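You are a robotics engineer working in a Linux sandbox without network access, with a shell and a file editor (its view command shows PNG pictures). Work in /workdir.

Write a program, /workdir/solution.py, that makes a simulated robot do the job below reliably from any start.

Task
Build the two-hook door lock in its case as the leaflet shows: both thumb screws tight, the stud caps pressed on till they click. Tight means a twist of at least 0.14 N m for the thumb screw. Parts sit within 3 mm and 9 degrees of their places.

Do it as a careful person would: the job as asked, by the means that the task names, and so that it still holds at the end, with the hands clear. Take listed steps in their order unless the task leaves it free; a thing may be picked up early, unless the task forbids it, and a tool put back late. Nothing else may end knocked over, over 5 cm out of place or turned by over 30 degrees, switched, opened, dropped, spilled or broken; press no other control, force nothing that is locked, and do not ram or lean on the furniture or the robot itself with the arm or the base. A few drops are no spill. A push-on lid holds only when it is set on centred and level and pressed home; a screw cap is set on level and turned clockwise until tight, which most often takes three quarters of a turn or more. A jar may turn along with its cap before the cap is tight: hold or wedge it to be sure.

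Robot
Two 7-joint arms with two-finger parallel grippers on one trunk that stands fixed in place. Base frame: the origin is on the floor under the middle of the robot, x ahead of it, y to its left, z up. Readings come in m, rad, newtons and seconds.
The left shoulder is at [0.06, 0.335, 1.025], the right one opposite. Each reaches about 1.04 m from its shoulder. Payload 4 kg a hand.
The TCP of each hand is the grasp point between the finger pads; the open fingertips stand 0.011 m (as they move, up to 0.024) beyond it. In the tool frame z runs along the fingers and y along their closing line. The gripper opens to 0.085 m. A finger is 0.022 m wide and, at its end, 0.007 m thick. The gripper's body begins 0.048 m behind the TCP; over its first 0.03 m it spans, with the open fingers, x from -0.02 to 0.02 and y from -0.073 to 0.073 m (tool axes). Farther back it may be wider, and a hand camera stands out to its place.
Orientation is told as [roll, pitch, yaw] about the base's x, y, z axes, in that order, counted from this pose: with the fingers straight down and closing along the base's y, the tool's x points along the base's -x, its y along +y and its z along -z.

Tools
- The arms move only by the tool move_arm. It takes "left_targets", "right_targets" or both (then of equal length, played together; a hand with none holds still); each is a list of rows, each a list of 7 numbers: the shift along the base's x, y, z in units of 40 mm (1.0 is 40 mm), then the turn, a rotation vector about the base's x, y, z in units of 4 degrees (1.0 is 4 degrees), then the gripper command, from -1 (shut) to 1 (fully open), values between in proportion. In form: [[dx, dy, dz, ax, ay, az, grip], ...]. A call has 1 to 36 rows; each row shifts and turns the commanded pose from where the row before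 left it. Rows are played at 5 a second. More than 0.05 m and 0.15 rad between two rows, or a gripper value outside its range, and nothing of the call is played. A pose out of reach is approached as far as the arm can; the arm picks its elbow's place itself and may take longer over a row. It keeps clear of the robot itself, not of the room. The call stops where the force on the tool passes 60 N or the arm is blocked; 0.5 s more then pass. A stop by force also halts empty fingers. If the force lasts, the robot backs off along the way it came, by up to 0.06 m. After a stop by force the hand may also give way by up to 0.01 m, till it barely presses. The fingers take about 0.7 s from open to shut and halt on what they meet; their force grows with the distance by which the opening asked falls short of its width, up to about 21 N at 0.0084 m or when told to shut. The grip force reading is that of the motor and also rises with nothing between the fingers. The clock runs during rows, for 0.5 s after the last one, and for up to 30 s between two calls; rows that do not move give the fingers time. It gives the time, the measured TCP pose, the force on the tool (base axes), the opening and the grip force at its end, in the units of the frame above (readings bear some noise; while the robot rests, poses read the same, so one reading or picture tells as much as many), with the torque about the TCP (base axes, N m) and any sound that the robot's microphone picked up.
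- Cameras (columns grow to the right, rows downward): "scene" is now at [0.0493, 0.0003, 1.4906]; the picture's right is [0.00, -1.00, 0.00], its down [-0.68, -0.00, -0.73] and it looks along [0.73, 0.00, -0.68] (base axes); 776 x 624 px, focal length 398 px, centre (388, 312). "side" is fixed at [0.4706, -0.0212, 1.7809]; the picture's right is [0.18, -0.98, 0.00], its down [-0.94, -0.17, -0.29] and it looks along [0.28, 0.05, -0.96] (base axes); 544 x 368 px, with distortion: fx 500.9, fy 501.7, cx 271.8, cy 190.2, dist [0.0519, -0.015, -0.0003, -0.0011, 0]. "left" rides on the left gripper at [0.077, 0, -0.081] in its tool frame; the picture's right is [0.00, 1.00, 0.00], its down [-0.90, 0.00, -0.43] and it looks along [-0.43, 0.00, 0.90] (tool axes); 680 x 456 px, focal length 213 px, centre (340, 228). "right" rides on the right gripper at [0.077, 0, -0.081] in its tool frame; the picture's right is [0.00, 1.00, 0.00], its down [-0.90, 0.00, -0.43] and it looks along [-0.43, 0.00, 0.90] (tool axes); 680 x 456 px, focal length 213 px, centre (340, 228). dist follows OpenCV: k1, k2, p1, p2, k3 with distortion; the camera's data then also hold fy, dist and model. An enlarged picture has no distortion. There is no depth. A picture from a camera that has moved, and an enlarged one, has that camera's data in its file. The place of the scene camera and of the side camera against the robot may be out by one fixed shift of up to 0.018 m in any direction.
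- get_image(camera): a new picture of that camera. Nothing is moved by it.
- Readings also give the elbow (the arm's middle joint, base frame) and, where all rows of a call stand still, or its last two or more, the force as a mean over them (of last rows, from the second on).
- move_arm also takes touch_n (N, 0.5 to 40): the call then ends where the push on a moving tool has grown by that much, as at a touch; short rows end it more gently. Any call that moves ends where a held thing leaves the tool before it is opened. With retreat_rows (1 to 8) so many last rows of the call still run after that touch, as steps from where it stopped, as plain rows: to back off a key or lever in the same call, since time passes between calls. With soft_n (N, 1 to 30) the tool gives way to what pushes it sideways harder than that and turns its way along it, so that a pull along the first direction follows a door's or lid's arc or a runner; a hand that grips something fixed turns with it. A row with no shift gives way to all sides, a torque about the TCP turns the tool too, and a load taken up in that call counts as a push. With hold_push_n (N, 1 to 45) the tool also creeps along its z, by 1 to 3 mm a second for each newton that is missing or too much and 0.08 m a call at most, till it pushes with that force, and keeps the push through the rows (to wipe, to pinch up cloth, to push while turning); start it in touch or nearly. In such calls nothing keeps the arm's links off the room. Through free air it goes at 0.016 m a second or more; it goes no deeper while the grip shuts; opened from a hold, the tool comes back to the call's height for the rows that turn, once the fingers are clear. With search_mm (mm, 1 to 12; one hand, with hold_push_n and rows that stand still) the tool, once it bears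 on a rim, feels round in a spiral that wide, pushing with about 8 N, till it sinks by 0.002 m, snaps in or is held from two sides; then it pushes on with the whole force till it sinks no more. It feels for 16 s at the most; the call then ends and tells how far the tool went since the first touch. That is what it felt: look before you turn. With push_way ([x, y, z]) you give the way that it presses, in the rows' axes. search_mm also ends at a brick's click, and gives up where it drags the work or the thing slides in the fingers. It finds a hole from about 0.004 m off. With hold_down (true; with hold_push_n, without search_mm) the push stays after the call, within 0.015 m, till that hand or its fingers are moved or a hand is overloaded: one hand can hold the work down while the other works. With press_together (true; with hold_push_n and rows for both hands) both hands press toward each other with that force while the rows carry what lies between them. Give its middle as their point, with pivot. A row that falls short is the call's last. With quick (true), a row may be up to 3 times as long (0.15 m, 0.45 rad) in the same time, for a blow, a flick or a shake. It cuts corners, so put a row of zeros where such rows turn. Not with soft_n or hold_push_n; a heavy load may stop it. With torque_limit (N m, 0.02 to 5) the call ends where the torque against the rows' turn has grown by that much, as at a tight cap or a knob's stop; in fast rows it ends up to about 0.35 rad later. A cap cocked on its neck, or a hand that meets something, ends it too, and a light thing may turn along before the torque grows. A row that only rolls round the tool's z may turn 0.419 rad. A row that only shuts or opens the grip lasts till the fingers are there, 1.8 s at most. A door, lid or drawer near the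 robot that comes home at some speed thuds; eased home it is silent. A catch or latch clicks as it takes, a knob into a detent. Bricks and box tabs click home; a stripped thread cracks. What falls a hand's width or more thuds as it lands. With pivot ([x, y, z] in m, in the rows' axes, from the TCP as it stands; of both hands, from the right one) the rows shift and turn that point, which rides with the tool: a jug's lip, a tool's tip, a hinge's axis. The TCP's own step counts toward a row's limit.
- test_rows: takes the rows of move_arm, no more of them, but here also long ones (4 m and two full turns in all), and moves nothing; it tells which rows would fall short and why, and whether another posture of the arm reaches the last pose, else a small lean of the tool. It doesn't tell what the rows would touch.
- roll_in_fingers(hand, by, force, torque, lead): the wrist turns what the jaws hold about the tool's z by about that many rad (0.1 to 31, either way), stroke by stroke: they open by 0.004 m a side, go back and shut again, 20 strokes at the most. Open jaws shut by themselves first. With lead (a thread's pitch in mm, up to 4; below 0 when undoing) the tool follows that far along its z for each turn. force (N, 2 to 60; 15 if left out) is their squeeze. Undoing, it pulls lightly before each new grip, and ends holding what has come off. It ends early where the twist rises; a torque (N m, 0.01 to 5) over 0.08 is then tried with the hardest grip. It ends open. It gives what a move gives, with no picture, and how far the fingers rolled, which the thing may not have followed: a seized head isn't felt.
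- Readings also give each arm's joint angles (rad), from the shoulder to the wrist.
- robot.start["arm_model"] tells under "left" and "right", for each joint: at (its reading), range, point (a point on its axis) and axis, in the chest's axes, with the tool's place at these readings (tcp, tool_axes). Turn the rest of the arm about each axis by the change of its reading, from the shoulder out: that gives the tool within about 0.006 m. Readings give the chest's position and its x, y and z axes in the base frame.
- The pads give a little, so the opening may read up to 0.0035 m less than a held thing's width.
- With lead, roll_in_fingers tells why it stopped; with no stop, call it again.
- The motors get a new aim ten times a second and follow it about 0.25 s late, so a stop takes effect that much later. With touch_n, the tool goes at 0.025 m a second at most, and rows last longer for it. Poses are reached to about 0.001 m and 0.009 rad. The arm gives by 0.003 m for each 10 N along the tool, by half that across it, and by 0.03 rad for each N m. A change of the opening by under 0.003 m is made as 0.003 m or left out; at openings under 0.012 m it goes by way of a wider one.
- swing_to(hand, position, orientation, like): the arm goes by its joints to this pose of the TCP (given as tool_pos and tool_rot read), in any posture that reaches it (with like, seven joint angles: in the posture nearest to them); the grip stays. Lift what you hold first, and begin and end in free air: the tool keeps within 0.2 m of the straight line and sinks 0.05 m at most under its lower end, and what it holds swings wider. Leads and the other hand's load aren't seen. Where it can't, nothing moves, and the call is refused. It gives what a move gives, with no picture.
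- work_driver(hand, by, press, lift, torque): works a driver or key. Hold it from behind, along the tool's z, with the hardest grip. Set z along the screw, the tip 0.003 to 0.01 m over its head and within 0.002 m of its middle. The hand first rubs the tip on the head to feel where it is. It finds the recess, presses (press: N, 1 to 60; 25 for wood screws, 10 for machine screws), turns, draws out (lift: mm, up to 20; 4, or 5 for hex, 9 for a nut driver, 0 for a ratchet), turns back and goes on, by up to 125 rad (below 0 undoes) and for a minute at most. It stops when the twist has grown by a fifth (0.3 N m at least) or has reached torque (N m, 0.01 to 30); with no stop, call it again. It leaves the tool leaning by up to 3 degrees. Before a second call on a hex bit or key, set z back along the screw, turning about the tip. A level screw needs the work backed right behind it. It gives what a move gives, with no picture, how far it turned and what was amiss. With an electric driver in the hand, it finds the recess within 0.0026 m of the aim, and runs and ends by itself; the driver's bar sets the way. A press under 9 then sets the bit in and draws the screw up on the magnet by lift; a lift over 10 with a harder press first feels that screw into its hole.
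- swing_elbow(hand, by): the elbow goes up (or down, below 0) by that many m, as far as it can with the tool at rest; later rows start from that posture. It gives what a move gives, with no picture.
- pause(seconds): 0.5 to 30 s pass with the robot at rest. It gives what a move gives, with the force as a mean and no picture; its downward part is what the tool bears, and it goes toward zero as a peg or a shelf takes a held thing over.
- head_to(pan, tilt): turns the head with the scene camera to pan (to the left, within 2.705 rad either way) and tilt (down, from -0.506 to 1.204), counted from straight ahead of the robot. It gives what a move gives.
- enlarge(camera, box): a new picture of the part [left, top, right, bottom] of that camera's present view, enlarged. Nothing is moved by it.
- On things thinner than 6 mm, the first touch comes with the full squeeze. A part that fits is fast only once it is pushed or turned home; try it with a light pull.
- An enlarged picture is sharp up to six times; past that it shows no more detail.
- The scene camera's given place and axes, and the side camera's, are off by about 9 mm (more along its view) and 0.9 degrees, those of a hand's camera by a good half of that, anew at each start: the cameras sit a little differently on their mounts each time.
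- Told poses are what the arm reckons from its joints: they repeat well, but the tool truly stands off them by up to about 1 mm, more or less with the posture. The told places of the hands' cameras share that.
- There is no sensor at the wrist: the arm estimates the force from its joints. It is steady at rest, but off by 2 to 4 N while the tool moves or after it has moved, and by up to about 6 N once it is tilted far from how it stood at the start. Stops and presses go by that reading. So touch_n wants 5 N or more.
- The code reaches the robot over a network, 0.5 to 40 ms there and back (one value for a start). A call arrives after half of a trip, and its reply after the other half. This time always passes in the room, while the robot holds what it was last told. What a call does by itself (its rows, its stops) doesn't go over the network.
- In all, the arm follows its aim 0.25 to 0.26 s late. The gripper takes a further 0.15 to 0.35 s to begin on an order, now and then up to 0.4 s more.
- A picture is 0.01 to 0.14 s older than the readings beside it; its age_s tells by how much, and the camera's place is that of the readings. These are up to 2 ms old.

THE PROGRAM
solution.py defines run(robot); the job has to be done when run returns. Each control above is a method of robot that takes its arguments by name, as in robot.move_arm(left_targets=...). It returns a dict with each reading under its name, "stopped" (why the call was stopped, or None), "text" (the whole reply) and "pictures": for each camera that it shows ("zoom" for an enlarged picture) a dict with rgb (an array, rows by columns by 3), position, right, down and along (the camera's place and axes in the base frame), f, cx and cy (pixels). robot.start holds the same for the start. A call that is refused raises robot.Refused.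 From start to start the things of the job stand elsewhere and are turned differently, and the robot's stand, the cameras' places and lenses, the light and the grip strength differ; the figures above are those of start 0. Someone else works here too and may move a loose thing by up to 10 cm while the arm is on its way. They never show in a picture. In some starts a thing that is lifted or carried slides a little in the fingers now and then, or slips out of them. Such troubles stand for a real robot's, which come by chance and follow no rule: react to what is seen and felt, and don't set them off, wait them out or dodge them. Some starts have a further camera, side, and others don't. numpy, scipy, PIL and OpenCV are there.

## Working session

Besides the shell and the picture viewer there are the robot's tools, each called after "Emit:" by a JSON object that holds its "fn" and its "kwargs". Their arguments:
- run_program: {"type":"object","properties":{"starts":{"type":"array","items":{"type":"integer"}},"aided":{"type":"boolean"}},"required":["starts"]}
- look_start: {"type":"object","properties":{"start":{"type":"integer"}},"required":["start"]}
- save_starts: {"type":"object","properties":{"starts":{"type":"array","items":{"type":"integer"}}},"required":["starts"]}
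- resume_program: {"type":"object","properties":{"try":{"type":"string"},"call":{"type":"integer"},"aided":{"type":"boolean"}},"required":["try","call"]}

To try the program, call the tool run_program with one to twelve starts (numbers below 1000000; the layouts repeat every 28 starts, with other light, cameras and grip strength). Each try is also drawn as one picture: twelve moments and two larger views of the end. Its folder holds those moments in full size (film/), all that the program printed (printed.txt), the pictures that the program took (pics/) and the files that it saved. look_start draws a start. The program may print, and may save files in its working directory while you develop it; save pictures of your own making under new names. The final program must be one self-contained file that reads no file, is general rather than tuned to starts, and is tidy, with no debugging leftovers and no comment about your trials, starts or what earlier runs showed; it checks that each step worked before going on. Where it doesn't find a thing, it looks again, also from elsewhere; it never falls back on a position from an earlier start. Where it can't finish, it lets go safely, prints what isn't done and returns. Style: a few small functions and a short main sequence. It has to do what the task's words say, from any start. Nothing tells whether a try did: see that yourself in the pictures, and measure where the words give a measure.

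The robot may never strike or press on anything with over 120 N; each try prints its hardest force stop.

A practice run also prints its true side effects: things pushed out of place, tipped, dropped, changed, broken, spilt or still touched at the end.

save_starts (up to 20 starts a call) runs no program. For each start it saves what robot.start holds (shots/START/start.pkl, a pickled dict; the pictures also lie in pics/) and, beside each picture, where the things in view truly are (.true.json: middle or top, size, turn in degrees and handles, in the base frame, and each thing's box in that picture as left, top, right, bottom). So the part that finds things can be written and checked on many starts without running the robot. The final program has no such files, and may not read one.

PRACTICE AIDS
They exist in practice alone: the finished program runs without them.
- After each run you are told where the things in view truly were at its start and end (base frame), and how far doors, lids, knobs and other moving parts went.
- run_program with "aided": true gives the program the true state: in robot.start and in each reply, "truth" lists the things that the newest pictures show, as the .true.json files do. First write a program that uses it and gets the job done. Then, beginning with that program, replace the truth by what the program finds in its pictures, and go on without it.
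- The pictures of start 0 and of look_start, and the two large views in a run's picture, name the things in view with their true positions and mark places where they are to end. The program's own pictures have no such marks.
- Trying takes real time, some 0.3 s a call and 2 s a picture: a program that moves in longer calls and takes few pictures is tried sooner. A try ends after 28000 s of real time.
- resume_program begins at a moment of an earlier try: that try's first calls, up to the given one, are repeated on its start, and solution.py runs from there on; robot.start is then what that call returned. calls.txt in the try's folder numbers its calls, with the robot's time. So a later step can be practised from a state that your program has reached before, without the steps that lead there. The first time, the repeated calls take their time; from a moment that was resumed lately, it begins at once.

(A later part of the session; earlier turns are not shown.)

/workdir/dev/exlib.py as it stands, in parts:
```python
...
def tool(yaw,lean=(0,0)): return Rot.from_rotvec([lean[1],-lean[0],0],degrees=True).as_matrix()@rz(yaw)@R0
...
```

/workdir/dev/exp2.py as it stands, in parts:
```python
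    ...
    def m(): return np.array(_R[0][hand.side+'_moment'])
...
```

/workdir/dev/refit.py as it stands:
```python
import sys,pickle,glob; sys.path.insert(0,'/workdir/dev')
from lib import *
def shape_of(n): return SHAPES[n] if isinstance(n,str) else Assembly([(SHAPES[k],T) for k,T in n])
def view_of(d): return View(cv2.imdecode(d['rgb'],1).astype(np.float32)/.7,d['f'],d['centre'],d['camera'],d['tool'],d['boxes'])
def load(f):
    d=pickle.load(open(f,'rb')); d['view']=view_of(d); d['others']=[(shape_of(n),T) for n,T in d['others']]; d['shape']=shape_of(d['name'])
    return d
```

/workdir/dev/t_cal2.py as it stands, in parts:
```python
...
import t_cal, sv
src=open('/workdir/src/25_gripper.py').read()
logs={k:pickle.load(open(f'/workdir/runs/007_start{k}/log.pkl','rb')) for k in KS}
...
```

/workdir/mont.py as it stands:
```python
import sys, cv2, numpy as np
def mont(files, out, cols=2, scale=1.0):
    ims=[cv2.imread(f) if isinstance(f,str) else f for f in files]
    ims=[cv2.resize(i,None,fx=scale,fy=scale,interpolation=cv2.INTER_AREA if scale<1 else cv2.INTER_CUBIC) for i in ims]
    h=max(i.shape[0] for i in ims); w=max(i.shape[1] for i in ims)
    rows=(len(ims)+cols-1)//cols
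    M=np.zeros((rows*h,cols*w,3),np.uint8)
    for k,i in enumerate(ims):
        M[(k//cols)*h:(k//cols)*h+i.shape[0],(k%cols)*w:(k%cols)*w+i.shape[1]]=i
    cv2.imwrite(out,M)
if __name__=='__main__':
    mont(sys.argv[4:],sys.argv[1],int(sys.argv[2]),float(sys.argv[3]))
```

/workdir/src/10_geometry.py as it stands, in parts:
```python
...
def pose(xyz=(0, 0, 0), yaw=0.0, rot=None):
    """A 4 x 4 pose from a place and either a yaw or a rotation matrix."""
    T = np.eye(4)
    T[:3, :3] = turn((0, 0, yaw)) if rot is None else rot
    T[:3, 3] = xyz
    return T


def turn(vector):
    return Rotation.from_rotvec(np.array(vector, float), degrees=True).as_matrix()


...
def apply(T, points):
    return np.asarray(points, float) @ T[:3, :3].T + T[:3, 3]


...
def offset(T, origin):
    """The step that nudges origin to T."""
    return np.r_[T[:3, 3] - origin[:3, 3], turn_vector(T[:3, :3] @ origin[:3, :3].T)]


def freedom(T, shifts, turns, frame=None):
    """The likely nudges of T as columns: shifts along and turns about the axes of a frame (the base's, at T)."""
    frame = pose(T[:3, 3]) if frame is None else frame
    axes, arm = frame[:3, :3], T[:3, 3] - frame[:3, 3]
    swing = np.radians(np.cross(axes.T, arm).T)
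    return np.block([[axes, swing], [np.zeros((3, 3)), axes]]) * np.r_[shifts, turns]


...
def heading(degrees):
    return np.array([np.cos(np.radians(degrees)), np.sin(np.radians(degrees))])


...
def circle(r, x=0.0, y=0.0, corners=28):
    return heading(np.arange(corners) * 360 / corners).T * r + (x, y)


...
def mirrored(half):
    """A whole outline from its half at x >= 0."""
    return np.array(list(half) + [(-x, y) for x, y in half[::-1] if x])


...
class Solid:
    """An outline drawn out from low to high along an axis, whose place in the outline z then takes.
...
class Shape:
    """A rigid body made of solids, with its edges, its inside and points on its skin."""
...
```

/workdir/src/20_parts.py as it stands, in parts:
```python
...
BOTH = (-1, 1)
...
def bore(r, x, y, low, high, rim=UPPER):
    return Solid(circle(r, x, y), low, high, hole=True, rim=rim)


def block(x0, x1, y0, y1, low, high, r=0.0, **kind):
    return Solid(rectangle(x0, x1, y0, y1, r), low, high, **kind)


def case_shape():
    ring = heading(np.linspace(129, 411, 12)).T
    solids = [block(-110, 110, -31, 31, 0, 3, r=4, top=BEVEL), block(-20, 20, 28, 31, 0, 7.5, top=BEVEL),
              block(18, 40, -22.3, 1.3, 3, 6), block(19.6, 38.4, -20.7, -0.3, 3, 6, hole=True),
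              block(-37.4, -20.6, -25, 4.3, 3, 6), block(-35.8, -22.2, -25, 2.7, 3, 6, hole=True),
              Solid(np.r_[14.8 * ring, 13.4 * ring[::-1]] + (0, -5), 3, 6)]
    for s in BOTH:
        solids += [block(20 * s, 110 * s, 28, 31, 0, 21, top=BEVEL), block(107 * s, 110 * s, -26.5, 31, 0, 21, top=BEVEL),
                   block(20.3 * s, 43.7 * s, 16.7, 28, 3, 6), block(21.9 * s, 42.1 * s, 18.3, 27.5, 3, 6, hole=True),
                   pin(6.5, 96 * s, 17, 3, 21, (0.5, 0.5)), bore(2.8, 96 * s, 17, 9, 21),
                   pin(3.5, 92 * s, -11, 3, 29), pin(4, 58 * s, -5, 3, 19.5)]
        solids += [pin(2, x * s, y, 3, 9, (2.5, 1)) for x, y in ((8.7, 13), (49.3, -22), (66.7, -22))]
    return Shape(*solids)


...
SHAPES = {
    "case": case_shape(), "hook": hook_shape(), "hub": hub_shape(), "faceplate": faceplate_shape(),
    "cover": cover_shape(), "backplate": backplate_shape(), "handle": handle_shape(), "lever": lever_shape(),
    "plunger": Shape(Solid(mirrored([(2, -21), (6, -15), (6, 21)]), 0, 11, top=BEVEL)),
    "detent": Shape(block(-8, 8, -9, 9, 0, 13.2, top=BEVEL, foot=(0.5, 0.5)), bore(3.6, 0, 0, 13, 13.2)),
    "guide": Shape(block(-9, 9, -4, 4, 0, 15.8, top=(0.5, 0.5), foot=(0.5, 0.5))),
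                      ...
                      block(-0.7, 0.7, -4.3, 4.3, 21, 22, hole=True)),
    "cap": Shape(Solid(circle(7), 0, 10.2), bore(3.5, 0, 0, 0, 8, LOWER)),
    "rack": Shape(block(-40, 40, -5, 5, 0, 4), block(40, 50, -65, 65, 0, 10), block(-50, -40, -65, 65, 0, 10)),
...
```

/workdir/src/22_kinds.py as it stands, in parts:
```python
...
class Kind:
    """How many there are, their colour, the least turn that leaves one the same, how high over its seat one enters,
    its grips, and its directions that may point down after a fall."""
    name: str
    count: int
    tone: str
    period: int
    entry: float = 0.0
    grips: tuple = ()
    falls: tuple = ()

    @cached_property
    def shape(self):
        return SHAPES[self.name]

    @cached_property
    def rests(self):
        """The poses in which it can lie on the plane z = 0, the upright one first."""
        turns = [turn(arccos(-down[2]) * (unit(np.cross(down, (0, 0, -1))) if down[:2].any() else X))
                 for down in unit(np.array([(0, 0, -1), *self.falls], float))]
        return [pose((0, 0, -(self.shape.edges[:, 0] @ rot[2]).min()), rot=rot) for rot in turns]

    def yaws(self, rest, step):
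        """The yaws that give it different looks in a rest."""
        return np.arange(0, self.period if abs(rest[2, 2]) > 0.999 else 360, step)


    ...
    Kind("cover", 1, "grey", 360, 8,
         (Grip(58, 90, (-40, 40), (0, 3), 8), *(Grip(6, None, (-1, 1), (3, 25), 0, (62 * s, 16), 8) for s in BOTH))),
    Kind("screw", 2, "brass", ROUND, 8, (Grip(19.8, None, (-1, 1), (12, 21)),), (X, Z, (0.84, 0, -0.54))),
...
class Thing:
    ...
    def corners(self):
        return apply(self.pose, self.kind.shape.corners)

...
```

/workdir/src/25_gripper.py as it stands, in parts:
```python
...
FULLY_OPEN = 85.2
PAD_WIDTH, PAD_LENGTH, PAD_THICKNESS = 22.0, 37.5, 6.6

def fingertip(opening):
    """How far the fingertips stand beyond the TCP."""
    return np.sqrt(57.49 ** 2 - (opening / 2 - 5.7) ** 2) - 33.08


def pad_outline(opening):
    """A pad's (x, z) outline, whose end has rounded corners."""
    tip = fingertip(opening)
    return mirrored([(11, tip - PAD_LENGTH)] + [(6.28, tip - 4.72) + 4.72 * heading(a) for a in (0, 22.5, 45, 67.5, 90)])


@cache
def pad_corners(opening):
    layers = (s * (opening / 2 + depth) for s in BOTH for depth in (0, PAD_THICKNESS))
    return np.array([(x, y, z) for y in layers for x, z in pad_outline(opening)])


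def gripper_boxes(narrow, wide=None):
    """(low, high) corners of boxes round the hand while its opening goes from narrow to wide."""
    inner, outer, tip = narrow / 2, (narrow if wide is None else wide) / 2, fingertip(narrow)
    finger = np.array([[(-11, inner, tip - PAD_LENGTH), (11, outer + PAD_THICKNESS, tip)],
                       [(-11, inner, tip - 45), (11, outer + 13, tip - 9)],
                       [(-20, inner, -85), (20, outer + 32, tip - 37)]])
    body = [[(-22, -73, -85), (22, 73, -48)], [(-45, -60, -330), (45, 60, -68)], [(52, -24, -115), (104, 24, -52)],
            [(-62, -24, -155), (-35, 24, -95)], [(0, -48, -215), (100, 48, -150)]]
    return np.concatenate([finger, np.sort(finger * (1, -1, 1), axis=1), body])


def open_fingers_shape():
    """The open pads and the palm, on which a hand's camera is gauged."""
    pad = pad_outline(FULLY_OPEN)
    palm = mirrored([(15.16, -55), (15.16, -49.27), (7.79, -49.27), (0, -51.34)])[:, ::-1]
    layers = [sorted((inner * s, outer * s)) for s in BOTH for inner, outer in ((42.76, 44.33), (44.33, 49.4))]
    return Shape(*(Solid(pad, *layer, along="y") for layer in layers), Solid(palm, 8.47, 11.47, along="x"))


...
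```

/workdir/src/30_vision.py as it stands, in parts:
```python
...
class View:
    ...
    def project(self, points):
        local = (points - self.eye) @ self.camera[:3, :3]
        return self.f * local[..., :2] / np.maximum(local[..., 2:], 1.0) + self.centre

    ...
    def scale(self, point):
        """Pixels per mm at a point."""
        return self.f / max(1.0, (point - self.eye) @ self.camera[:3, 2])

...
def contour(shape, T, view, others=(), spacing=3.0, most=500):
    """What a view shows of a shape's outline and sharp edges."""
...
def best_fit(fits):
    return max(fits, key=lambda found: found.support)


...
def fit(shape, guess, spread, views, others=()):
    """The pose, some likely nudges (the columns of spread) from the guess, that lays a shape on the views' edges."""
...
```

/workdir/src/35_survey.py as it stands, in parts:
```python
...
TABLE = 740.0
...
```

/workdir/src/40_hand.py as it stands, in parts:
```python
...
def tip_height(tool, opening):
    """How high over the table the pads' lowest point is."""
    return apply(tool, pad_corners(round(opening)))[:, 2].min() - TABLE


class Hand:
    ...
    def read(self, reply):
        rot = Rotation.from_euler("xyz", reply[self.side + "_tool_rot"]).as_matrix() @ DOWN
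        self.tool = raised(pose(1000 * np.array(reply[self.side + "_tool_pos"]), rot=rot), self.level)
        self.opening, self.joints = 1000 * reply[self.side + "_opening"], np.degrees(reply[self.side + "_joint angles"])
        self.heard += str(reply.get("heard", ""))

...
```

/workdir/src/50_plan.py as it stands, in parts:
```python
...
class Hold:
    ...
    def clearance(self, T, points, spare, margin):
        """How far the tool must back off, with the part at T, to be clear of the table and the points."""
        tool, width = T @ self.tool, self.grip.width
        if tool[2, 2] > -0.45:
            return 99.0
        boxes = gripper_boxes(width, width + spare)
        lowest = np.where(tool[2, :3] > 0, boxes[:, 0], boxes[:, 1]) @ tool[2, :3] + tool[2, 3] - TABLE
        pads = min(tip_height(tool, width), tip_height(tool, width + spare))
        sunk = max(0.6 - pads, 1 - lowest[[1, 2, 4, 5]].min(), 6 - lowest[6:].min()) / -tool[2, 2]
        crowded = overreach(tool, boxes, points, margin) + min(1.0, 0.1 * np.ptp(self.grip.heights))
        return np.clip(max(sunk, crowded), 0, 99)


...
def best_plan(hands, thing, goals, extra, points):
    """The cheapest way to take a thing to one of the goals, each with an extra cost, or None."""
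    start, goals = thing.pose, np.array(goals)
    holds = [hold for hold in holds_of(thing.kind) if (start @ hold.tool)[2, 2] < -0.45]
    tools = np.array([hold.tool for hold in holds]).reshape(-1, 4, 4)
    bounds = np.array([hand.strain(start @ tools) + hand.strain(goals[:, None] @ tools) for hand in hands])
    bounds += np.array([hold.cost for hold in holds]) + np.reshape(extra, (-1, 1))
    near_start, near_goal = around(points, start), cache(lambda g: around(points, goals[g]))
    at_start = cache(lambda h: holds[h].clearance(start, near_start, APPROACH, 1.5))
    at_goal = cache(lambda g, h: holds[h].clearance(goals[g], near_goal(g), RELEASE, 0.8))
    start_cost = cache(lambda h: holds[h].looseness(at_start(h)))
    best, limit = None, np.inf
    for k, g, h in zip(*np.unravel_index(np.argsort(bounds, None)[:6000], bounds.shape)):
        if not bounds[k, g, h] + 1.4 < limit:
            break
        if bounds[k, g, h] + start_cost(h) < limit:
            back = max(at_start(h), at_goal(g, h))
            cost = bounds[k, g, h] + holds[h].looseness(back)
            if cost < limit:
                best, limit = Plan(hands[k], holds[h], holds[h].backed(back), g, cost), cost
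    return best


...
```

```bash
cd /workdir; grep -v '   fit\|   rolled' runs/019_start6/log.txt | cut -c1-400 | sed 's/^[0-9]*s c[0-9]* o[0-9]* *//'
```

```text
resumed /workdir/runs/015_start6/ck_0471.pkl
EXP first right 16 [{'centre': [0.708, -0.104, 0.763], 'yaw': 142.0, 'tilt': 0, 'foot_top_z': [0.752, 0.774]}, {'centre': [0.715, -0.296, 0.763], 'yaw': 120.0, 'tilt': 0, 'foot_top_z': [0.752, 0.774]}]
reach True level -1.8->-1.8 gap 26.4 off [-0.5  0.1  0.2 -0.1  0.1 -0. ]
text: roll_in_fingers fingers rolled: -2.007 | strokes: 2
EXP (0.3, -2) right 16 [[-109.0], [120.0]]
text: roll_in_fingers fingers rolled: 1.222 | strokes: 3 | stopped: the twist at the wrist rose to the torque asked for
EXP (0.06, 4) right 16 [[164.0], [120.0]]
text: roll_in_fingers fingers rolled: 0.035 | strokes: 2 | stopped: the twist at the wrist rose to the torque asked for
EXP (0.1, 1.5) right 16 [[158.0], [120.0]]
text: roll_in_fingers fingers rolled: 0.035 | strokes: 2 | stopped: the twist at the wrist rose to the torque asked for
EXP (0.14, 1.5) right 16 [[152.0], [120.0]]
text: roll_in_fingers fingers rolled: 0.035 | strokes: 2 | stopped: the twist at the wrist rose to the torque asked for
EXP (0.18, 1.5) right 16 [[146.0], [120.0]]
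text: roll_in_fingers fingers rolled: 0.367 | strokes: 2 | stopped: the twist at the wrist rose to the torque asked for
EXP (0.22, 1.5) right 16 [[143.0], [120.0]]
text: roll_in_fingers fingers rolled: 1.501 | strokes: 2
EXP (0.3, 1.5) right 16 [[141.0], [120.0]]
text: roll_in_fingers fingers rolled: 1.501 | strokes: 2
EXP (0.45, 1.5) right 16 [[140.0], [120.0]]
text: roll_in_fingers fingers rolled: 3.002 | strokes: 3
EXP (0.45, 3) right 16 [[138.0], [120.0]]
EXP first right 16 [{'centre': [0.708, -0.104, 0.763], 'yaw': 138.0, 'tilt': 0, 'foot_top_z': [0.752, 0.774]}, {'centre': [0.715, -0.296, 0.763], 'yaw': 120.0, 'tilt': 0, 'foot_top_z': [0.752, 0.774]}]
reach True level -0.9->-0.9 gap 26.3 off [ 0.3 -0.3  0.   0.   0.2 -0.1]
text: roll_in_fingers fingers rolled: 1.501 | strokes: 2
EXP (0.45, 1.5) right 16 [[138.0], [119.0]]
text: roll_in_fingers fingers rolled: -2.007 | strokes: 2
EXP (0.3, -2) right 16 [[138.0], [-180.0]]
text: roll_in_fingers fingers rolled: 0.716 | strokes: 2 | stopped: the twist at the wrist rose to the torque asked for
EXP (0.16, 4) right 16 [[138.0], [124.0]]
text: roll_in_fingers fingers rolled: 0.035 | strokes: 2 | stopped: the twist at the wrist rose to the torque asked for
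EXP (0.16, 1.5) right 16 [[138.0], [123.0]]
text: roll_in_fingers fingers rolled: 1.501 | strokes: 2
EXP (0.45, 1.5) right 16 [[138.0], [117.0]]
END
```

```bash
cd /workdir
grep -h 'fit locate lever\|fit locate cap' runs/015_start1/log.txt runs/015_start8/log.txt | grep '|' | cut -c1-150; python mont.py tmp/m.png 3 0.8 runs/015_start1/o138.jpg runs/015_start1/o142.jpg runs/015_start1/o146.jpg runs/015_start1/o147.jpg runs/015_start1/o160.jpg runs/015_start1/o169.jpg runs/015_start8/o023.jpg runs/015_start8/o066.jpg runs/015_start1/o197.jpg
```

```text
1780s c823 o138    fit locate lever 0.67 [-0.5  0.7  0.4 -0.  -0.   0.6] | 0.67 [-0.5  0.7  0.4  0.   0.   0.6]
1880s c881 o142    fit locate lever 0.64 [ 0.   1.1  0.4  0.   0.  -0.2] | 0.66 [  0.3   1.1  16.2 177.1  32.2  -0. ]
2109s c1022 o161    fit locate lever 0.71 [-0.5  0.4  0.2  0.  -0.   0.2] | 0.71 [-0.5  0.4  0.2  0.  -0.   0.1]
2146s c1033 o163    fit locate cap 0.80 [-0.9 -0.3  0.1  0.   0.  -0. ] | 0.80 [-0.9 -0.3  0.1  0.   0.   4.8]
2149s c1035 o164    fit locate cap 0.80 [-0.6 -0.1  0.1  0.   0.   0.1] | 0.80 [-0.6 -0.1  0.1  0.   0.  20.2]
2292s c1102 o169    fit locate lever 0.68 [-0.5 -0.1  0.4  0.   0.   0.2] | 0.68 [-0.5 -0.1  0.4  0.   0.   0.3]
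2688s c1295 o197    fit locate cap 0.25 [-1.1  1.4 -0.   0.   0.   0.5] | 0.51 [ -1.9   7.2   7.   62.1  73.5 -61.8]
2743s c1331 o199    fit locate cap 0.75 [ 0.2 -1.   0.1 -0.   0.  -8. ] | 0.75 [ 0.2 -1.   0.1  0.   0.  -8.1]
2802s c1367 o201    fit locate cap 0.76 [ 0.6 -1.   0.1 -0.  -0.  -1.1] | 0.76 [ 0.6 -1.   0.1 -0.  -0.  -1.1]
2950s c1443 o207    fit locate cap 0.74 [-0.2 -0.4  0.1  0.  -0.  -0.1] | 0.74 [-0.2 -0.4  0.1 -0.   0.   0.1]
3050s c1496 o211    fit locate cap 0.82 [-0.   0.4  0.1  0.   0.  -0.3] | 0.82 [-0.   0.4  0.1  0.   0.  20.1]
328s c214 o23    fit locate lever 0.70 [-1.8 -0.5  0.   0.   0.  -0.3] | 0.76 [  -1.7   -0.5   15.9  -66.3 -167.3   -0. ]
758s c472 o63    fit locate cap -0.02 [ 1.4  0.6  0.   0.   0.  -0.1] | -0.03 [ -3.1   5.9   7.   46.7  80.9 -46.6]
819s c507 o65    fit locate cap 0.78 [-0.6  0.4  0.1  0.   0.   0. ] | 0.78 [-0.6  0.4  0.1  0.   0.   0. ]
837s c511 o66    fit locate lever 0.54 [-1.9  0.4  0.1  0.   0.   0.2] | 0.65 [  -1.8    0.3   16.1  -67.  -167.1    0. ]
2054s c966 o148    fit locate lever 0.28 [-0.2 -1.  -0.   0.  -0.   0.9] | 0.28 [  -0.2   22.    -0.  -161.6    1.3   -0. ]
2089s c993 o149    fit locate cap 0.81 [-0.   0.8  0.1  0.   0.  -0.5] | 0.81 [-0.   0.8  0.1  0.   0.  -0.5]
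2109s c999 o151    fit locate lever 0.77 [-2.1  0.7  0.1  0.   0.  -0.1] | 0.83 [  -2.1    0.7   16.   -66.5 -167.3   -0. ]
2136s c1007 o153    fit locate cap 0.71 [-1.7  1.1  0.1  0.   0.  -0.1] | 0.72 [-1.7  1.1  0.1  0.   0.   5.4]
2221s c1089 o155    fit locate lever 0.73 [-1.9 -0.3  0.1  0.   0.  -0.1] | 0.79 [  -1.9   -0.3   15.9 -179.2  -16.8   -0. ]
```

View /workdir/tmp/m.png

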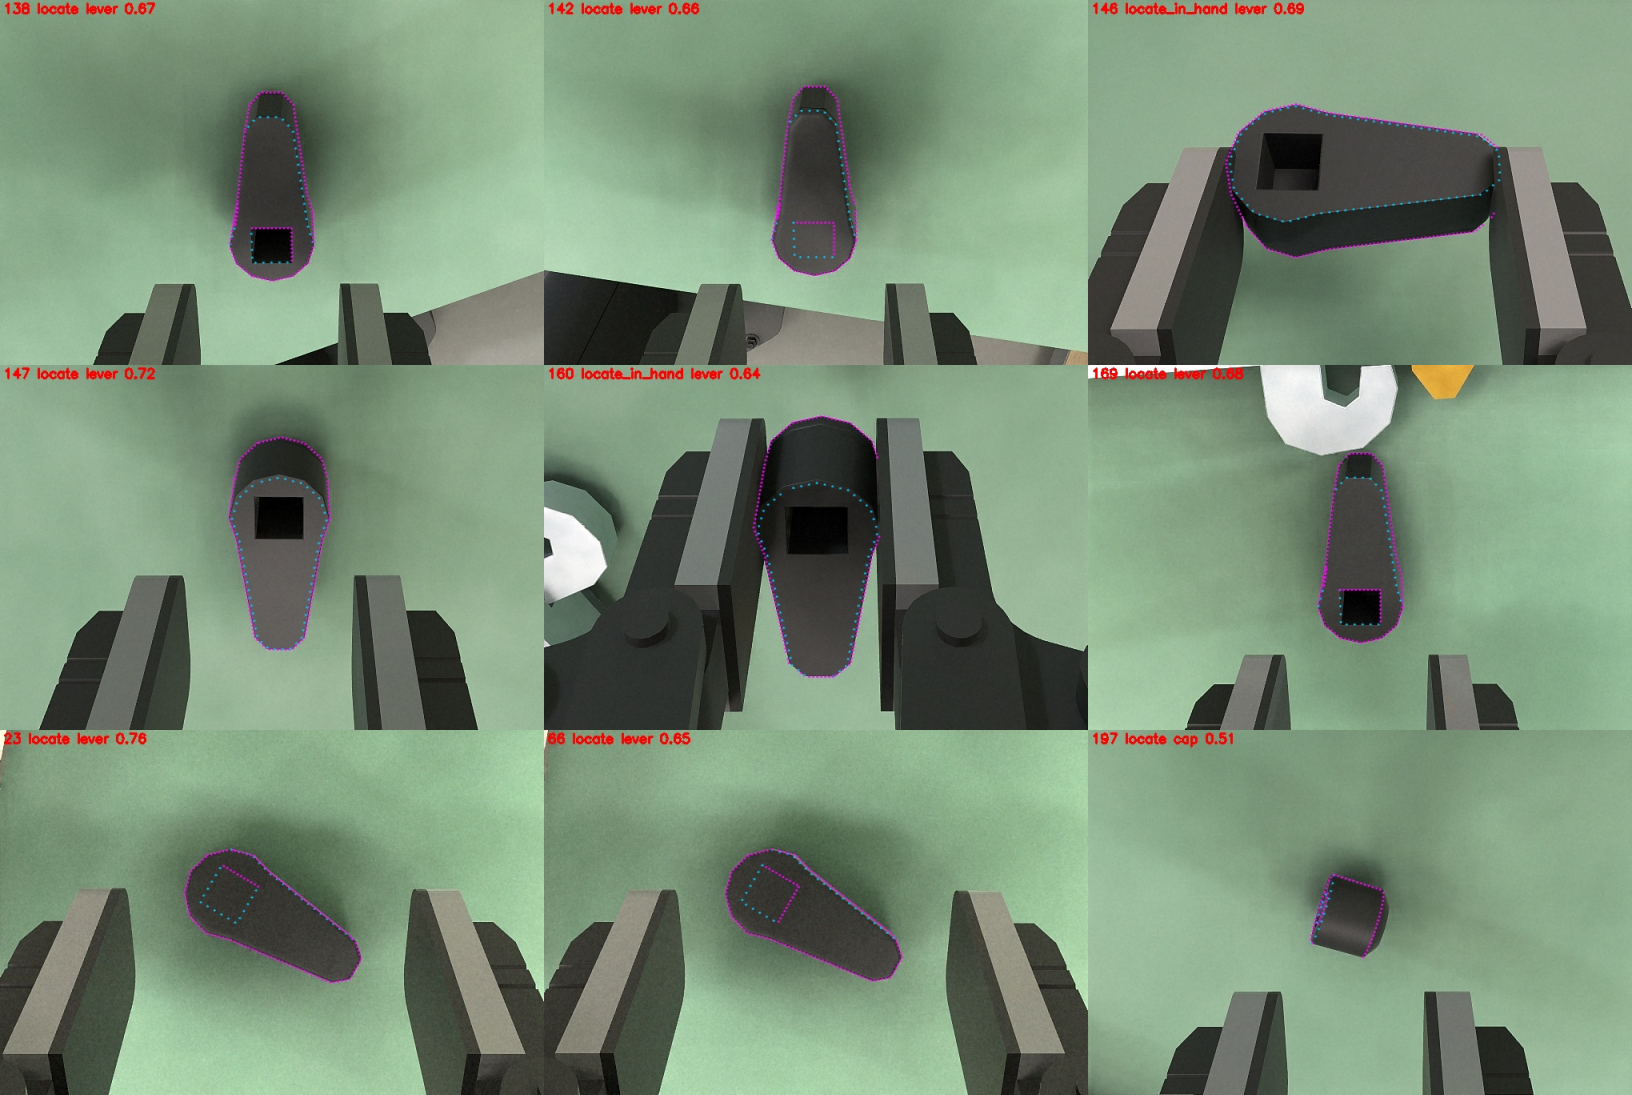

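```bash
cd /workdir && cp -r src tmp/src_v2 && python - <<'E'
import re
def sub(f,a,b,n=1):
    s=open(f).read(); assert s.count(a)>=1,(f,a); open(f,'w').write(s.replace(a,b) if n==0 else s.replace(a,b,n))
p='src/20_parts.py'
sub(p,"""              block(18, 40, -22.3, 1.3, 3, 6), block(19.6, 38.4, -20.7, -0.3, 3, 6, hole=True),
              block(-37.4, -20.6, -25, 4.3, 3, 6), block(-35.8, -22.2, -25, 2.7, 3, 6, hole=True),
              Solid(np.r_[14.8 * ring, 13.4 * ring[::-1]] + (0, -5), 3, 6)]""",
"""              block(17.6, 40.4, -22.4, 1.4, 3, 8), block(19, 39, -21.3, 0.3, 3, 8, hole=True),
              block(-38, -20, -25, 4.7, 3, 8), block(-36.5, -21.5, -25, 3.3, 3, 8, hole=True),
              Solid(np.r_[15.6 * ring, 14.2 * ring[::-1]] + (0, -5), 3, 8)]""")
sub(p,"block(20.3 * s, 43.7 * s, 16.7, 28, 3, 6), block(21.9 * s, 42.1 * s, 18.3, 27.5, 3, 6, hole=True)","block(19.8 * s, 44.2 * s, 16.3, 28, 3, 8), block(21.2 * s, 42.8 * s, 17.7, 27.5, 3, 8, hole=True)")
sub(p,'Shape(Solid(circle(7), 0, 10.2), bore','Shape(Solid(circle(7), 0, 12, top=(2, 4)), bore')
E
cd dev && cat > t_ov.py <<'E'
from refit import *
out=[]
for r,a,b in ((8,9,10),(8,71,70),(2,19,18)):
    d=load(f'/workdir/runs/015_start{r}/f{a:03d}.pkl'); L=load(f'/workdir/runs/015_start{r}/f{b:03d}.pkl')
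    v=d['view']; T=fit(SHAPES['case'],L['found'],freedom(L['found'],(.5,.5,.3),(.1,.1,.2)),[v,L['view']],[(d['shape'],d['found'])]).pose
    im=v.rgb[:,:,::-1].clip(0,255).astype(np.uint8).copy()
    for u in v.project(contour(SHAPES['case'],T,v,[(d['shape'],d['found'])],spacing=6,most=900).points): cv2.circle(im,tuple(np.round(u*16).astype(int)),12,(255,0,255),-1,cv2.LINE_AA,4)
    out.append(im)
row=[]
for a in (197,199,202):
    d=load(f'/workdir/runs/015_start1/f{a:03d}.pkl'); v=d['view']; c=v.project(apply(d['found'],(0,0,5))).astype(int)
    im=(v.rgb[:,:,::-1]*1.3).clip(0,255).astype(np.uint8); h=int(13*v.scale(d['found'][:3,3]))
    row.append(cv2.resize(im[max(0,c[1]-h):c[1]+h,c[0]-h:c[0]+h],(226,228),interpolation=cv2.INTER_CUBIC))
    for T in [best_fit(fit(SHAPES['cap'],g,freedom(g,(2,2,.3),(0,0,10)),[v]) for g in (d['found'],d['found']@pose((0,0,11),rot=turn((180,0,0)))))]:
        im=im.copy()
        for u in v.project(contour(SHAPES['cap'],T.pose,v,spacing=5).points): cv2.circle(im,tuple(np.round(u*16).astype(int)),12,(255,0,255),-1,cv2.LINE_AA,4)
        row.append(cv2.resize(im[max(0,c[1]-h):c[1]+h,c[0]-h:c[0]+h],(226,228),interpolation=cv2.INTER_CUBIC)); print(T.support)
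out.append(cv2.resize(np.vstack([np.hstack(row[0::2]),np.hstack(row[1::2])]),(680,456)))
cv2.imwrite('/workdir/tmp/m.png',np.vstack([np.hstack(out[:2]),np.hstack(out[2:])]))
E
python t_ov.py
```

```text
0.3661963081959056
0.6235228737810663
0.6633699158617355
```

View /workdir/tmp/m.png

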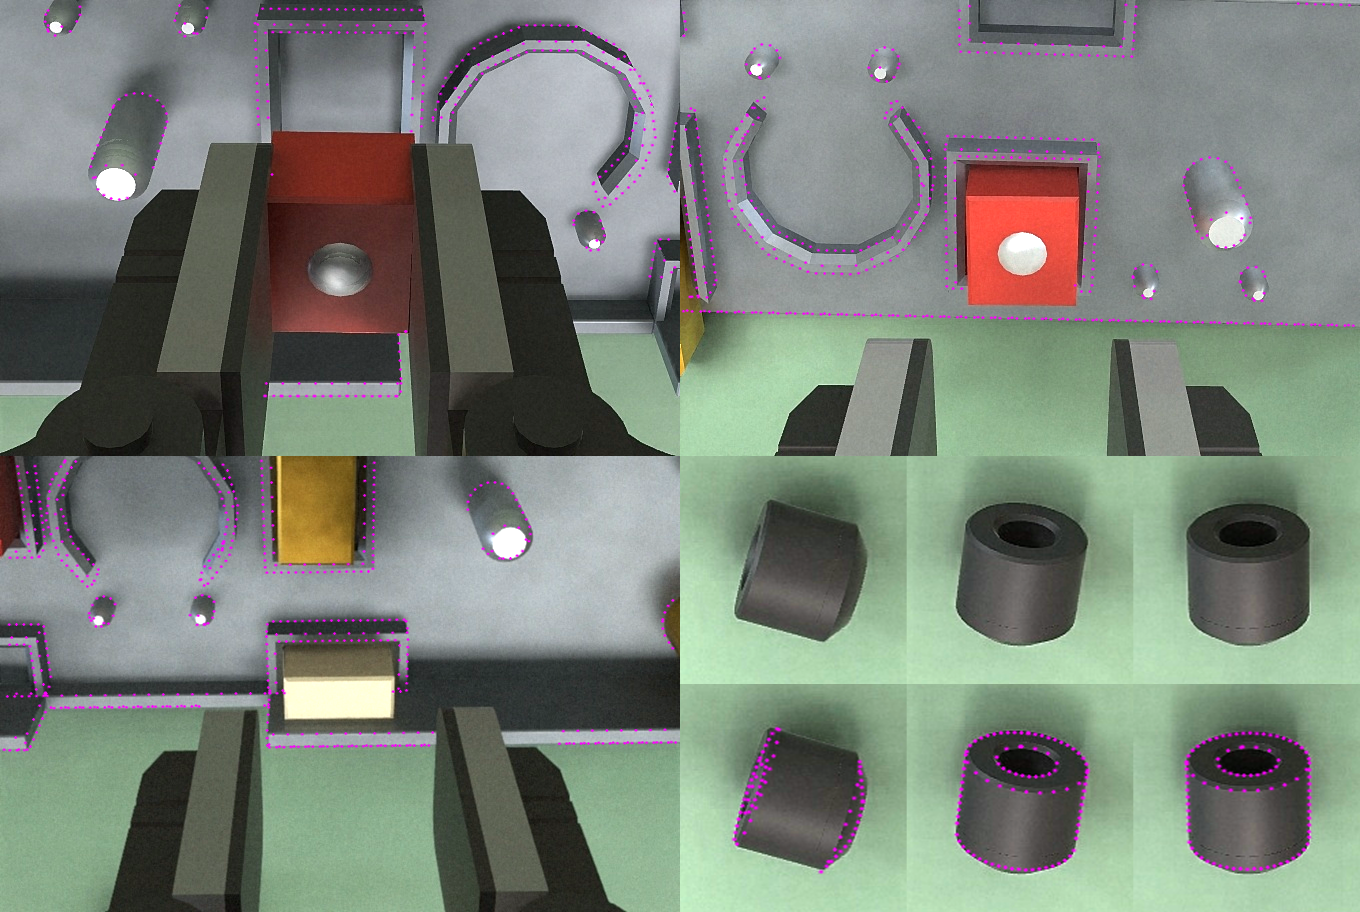

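```bash
cd /workdir/dev && cat > t_wall3.py <<'E'
from refit import *
files=[f for r in (1,2,6,8) for f in sorted(glob.glob(f'/workdir/runs/015_start{r}/f0[0-3]*.pkl'))]
D=[]
for f in files:
    d=pickle.load(open(f,'rb'))
    if d['who']=='locate_lock' and len(d['name'])<=3: D.append(load(f))
D=D[::2]
def case(h,g,gi):
    ring = heading(np.linspace(129, 411, 12)).T
    S=[block(18-g, 40+g, -22.3-g, 1.3+g, 3, h), block(19.6-gi, 38.4+gi, -20.7-gi, -0.3+gi, 3, h, hole=True),block(-37.4-g, -20.6+g, -25, 4.3+g, 3, h), block(-35.8-gi, -22.2+gi, -25, 2.7+gi, 3, h, hole=True),Solid(np.r_[(14.8+g) * ring, (13.4+gi) * ring[::-1]] + (0, -5), 3, h)]
    for s in BOTH: S+=[block((20.3-g) * s, (43.7+g) * s, 16.7-g, 28, 3, h), block((21.9-gi) * s, (42.1+gi) * s, 18.3-gi, 27.5, 3, h, hole=True)]
    return Shape(*[s for s in SHAPES['case'].solids if abs(s.rings[-1,0,2]-8)>.01],*S)
for h,g,gi in ((6,0,0),(8,0,0),(8,0,.5),(8,-.4,0),(7,0,0),(7,0,.5),(8,.4,.6),(8,-.4,-.4)):
    c=case(h,g,gi); F=[fit(c,d['found'],freedom(d['found'],(.5,.5,.5),(.2,.2,.3)),[d['view']],[(s,d['found']@T) for s,T in d['shape'].bodies[1:]]+d['others']) for d in D]
    print(h,g,gi,np.mean([f.support for f in F]).round(3),np.mean([offset(f.pose,d['found'])[2] for f,d in zip(F,D)]).round(2))
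E
python t_wall3.py; cat t_fall.py
```

```text
6 0 0 0.627 -0.04
8 0 0 0.619 -0.08
8 0 0.5 0.618 -0.05
8 -0.4 0 0.613 -0.08
7 0 0 0.62 -0.05
7 0 0.5 0.617 -0.06
8 0.4 0.6 0.622 -0.02
8 -0.4 -0.4 0.611 -0.09
import sys; sys.path.insert(0,'/workdir/dev')
from mock import *
import mock
# every kind in every fallen rest at a few places: can it be examined and fetched?
mock.CHECK=True
rng=np.random.default_rng(int(sys.argv[1]))
for name in sys.argv[2:] or [n for n,k in KINDS.items() if k.falls]:
    kind=KINDS[name]; idx=[p[0] for p in LEAFLET].index(name)
    for ri,rest in enumerate(kind.rests[1:],1):
      for rep in range(2):
        G.update(k=3,out=[]); r=Fake(); b=Bench(r); get_ready(b); b.survey(); b.site=pose((600,0,TABLE),100)
        case=named(b.things,'case')[0]; case.pose,case.seat=b.site,np.eye(4)
        for n,*s in LEAFLET[:idx]:
            t=named(b.loose,n)[0]; t.seat=pose(s); t.pose=b.site@t.seat
        t=named(b.loose,name)[0]
        for o in named(b.loose,name)[1:]: b.things.remove(o)
        spots,c=clear_spots(b.table,kind,rest,b.taken(t)); t.pose=spots[rng.choice(np.flatnonzero(c<3))]@pose(); t0=time.time()
        ex=best_plan(b.hands,t,[t.pose],[0],b.obstacles(t)) is not None; at=t.pose[:2,3].round()
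        try: fit_part(b,*LEAFLET[idx]); res='ok'
        except Trouble as e: res=str(e)
        print(name,ri,at,'' if ex else 'NOEXAM',res,' '.join(G['out']),f'{time.time()-t0:.0f}s',r.hits-{('stand','spindle')} or '')
```

```bash
cd /workdir && cat > dev/ed.py <<'E'
def sub(f,a,b,n=1):
    f='/workdir/src/'+f; s=open(f).read(); assert s.count(a)>=1,(f,a); open(f,'w').write(s.replace(a,b) if n==0 else s.replace(a,b,n))
E
cd dev && python - <<'E'
from ed import sub
p='20_parts.py'
sub(p,"""              block(17.6, 40.4, -22.4, 1.4, 3, 8), block(19, 39, -21.3, 0.3, 3, 8, hole=True),
              block(-38, -20, -25, 4.7, 3, 8), block(-36.5, -21.5, -25, 3.3, 3, 8, hole=True),
              Solid(np.r_[15.6 * ring, 14.2 * ring[::-1]] + (0, -5), 3, 8)]""",
"""              block(18, 40, -22.3, 1.3, 3, 8), block(19.2, 38.8, -21.1, 0.1, 3, 8, hole=True),
              block(-37.6, -20.4, -25, 4.5, 3, 8), block(-36.3, -21.7, -25, 3.2, 3, 8, hole=True),
              Solid(np.r_[15.1 * ring, 13.8 * ring[::-1]] + (0, -5), 3, 8)]""")
sub(p,"block(19.8 * s, 44.2 * s, 16.3, 28, 3, 8), block(21.2 * s, 42.8 * s, 17.7, 27.5, 3, 8, hole=True)","block(20 * s, 44 * s, 16.5, 28, 3, 8), block(21.4 * s, 42.6 * s, 17.8, 27.5, 3, 8, hole=True)")
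sub(p,'Shape(Solid(circle(7), 0, 12, top=(2, 4)), bore(3.5,','Shape(Solid(circle(7), 0, 12, top=(2, 3)), bore(3.7,')
p='25_gripper.py'
sub(p,"22.0, 37.5, 6.6","22.0, 37.5, 7.3")
sub(p,'''def pad_outline(opening):
    """A pad's (x, z) outline, whose end has rounded corners."""
    tip = fingertip(opening)
    return mirrored([(11, tip - PAD_LENGTH)] + [(6.28, tip - 4.72) + 4.72 * heading(a) for a in (0, 22.5, 45, 67.5, 90)])


@cache
def pad_corners(opening):
    layers = (s * (opening / 2 + depth) for s in BOTH for depth in (0, PAD_THICKNESS))
    return np.array([(x, y, z) for y in layers for x, z in pad_outline(opening)])


''','')
sub(p,"(11, outer + 13, tip - 9)]","(11, outer + 13.3, tip - 6)]")
sub(p,"""    pad = pad_outline(FULLY_OPEN)
""","""    tip = fingertip(FULLY_OPEN)
    pad = mirrored([(11, tip - PAD_LENGTH)] + [(6.28, tip - 4.72) + 4.72 * heading(a) for a in (0, 22.5, 45, 67.5, 90)])
""")
p='40_hand.py'
sub(p,'''    """How high over the table the pads' lowest point is."""
    return apply(tool, pad_corners(round(opening)))[:, 2].min() - TABLE
''','''    """How high over the table the pads' lowest corner is."""
    x, y, z, height = tool[2]
    return height + z * fingertip(opening) - abs(x) * PAD_WIDTH / 2 - abs(y) * (opening / 2 + PAD_THICKNESS) - TABLE
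''')
p='50_plan.py'
sub(p,'''        pads = min(tip_height(tool, width), tip_height(tool, width + spare))
        sunk = max(0.6 - pads, 1 - lowest[[1, 2, 4, 5]].min(), 6 - lowest[6:].min()) / -tool[2, 2]
''','''        sunk = max(0.6 - lowest[:6].min(), 6 - lowest[6:].min()) / -tool[2, 2]
''')
sub(p,"back = max(at_start(h), at_goal(g, h))","back = max(at_start(h), at_goal(g, h) - thing.kind.drop * (goals[g, 2, 3] > TABLE + 1))")
p='22_kinds.py'
sub(p,'''    its grips, and its directions that may point down after a fall."""''','''    its grips, its directions that may point down after a fall, and how far over its seat the fingers may have to stop."""''')
sub(p,"    falls: tuple = ()\n","    falls: tuple = ()\n    drop: float = 0.0\n")
sub(p,"(62 * s, 16), 8) for s in BOTH))),","(62 * s, 16), 8) for s in BOTH)),\n         drop=2.0),")
E
grep -n "pad_corners\|pad_outline" ../src/*.py *.py; python mock.py 1 2 3 6 8 2>&1 | cut -c1-520
```

```text
The lock is built.
1 site [550.  50.] 90 guid:r8/0/4>TABLE face:r4/0/8>TABLE case:r62/0/4>TABLE plun:l12/0/2 dete:l16/0/1 guid:r18/0/2 guid:l18/-20/7 hub:l34.8/0/5 hook:l22/0/3 hook:l5/0/9 bar:l13/-0/2 face:r4/0/1 cove:l58/-30/10 scre:r19.8/0/1 scre:l19.8/0/1 back:r48/0/2 spin:r8/10/3 leve:r19/0/1 cyli:r17/-20/4 hand:r14/0/1 cap:r14/0/1 cap:r14/10/3 robot 795s cpu 32s {('case', 'screw'), ('stand', 'spindle'), ('faceplate', 3)}
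The lock is built.
2 site [ 700. -150.] 90 case:r62/0/4>TABLE plun:r12/0/2 dete:r16/0/1 guid:r18/0/2 guid:r18/0/2 hub:r34.8/0/4 hook:r22/0/3 hook:l5/-20/13 bar:r13/20/6 face:r4/0/1 cove:l58/3/10>TABLE cove:r58/0/4 scre:r19.8/0/1 scre:r19.8/10/4 back:r48/0/1 spin:r8/10/3 leve:r19/0/1 cyli:r17/20/4 hand:r14/0/1 cap:r14/0/2 cap:r14/-10/4 robot 740s cpu 29s {('case', 'screw'), ('stand', 'spindle')}
The lock is built.
3 site [600.   0.] 100 hook:l22/0/4>TABLE case:l62/0/4>TABLE plun:l12/0/2 dete:l16/0/1 guid:l18/0/2 guid:l18/0/2 hub:l34.8/-10/9 hook:l22/0/3 hook:l5/0/9 bar:l13/0/2 face:l4/0/1 cove:l58/-17/7 scre:r19.8/0/1 scre:r19.8/0/1 back:r48/0/1 spin:r8/10/3 leve:r19/0/1 cyli:r17/0/1 hand:r14/0/2 cap:r14/0/1 cap:r14/-20/7 robot 729s cpu 25s {('case', 'screw'), ('stand', 'spindle'), ('faceplate', 3)}
The lock is built.
6 site [ 693.8 -199.9] -88 plun:r12/0/2 dete:l16/40/11 guid:r18/0/2 guid:r18/20/7 hub:r34.8/0/7 hook:r22/0/4 hook:r5/30/14 bar:r13/-9/5 face:r4/0/1 cove:r58/40/10 scre:r19.8/0/1 scre:r19.8/0/2 back:r48/0/1 spin:r8/10/3 leve:r40.5/20/9>TABLE leve:r19/0/1 cyli:r17/0/1 hand:r14/10/3 cap:r14/0/1 cap:r14/10/3 robot 661s cpu 28s {('case', 'screw'), ('stand', 'spindle'), ('faceplate', 3)}
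The lock is built.
8 site [ 660. -130.] 70 case:r62/0/4>TABLE plun:r42/10/8 dete:r16/0/1 guid:r18/0/2 guid:l18/0/5>TABLE guid:r18/0/3 hub:r34.8/0/4 hook:r22/0/3 hook:l5/10/11 bar:r13/30/7 face:r4/0/1 cove:l6/50/20 scre:r19.8/0/1 scre:r19.8/-10/3 back:r48/0/1 spin:r8/10/3 leve:r37.4982/40/23>TABLE leve:r19/0/1 cyli:r17/0/1 hand:r14/0/2 cap:r14/20/4 cap:r14/20/4 robot 761s cpu 29s {('case', 'screw'), ('stand', 'spindle')}
```

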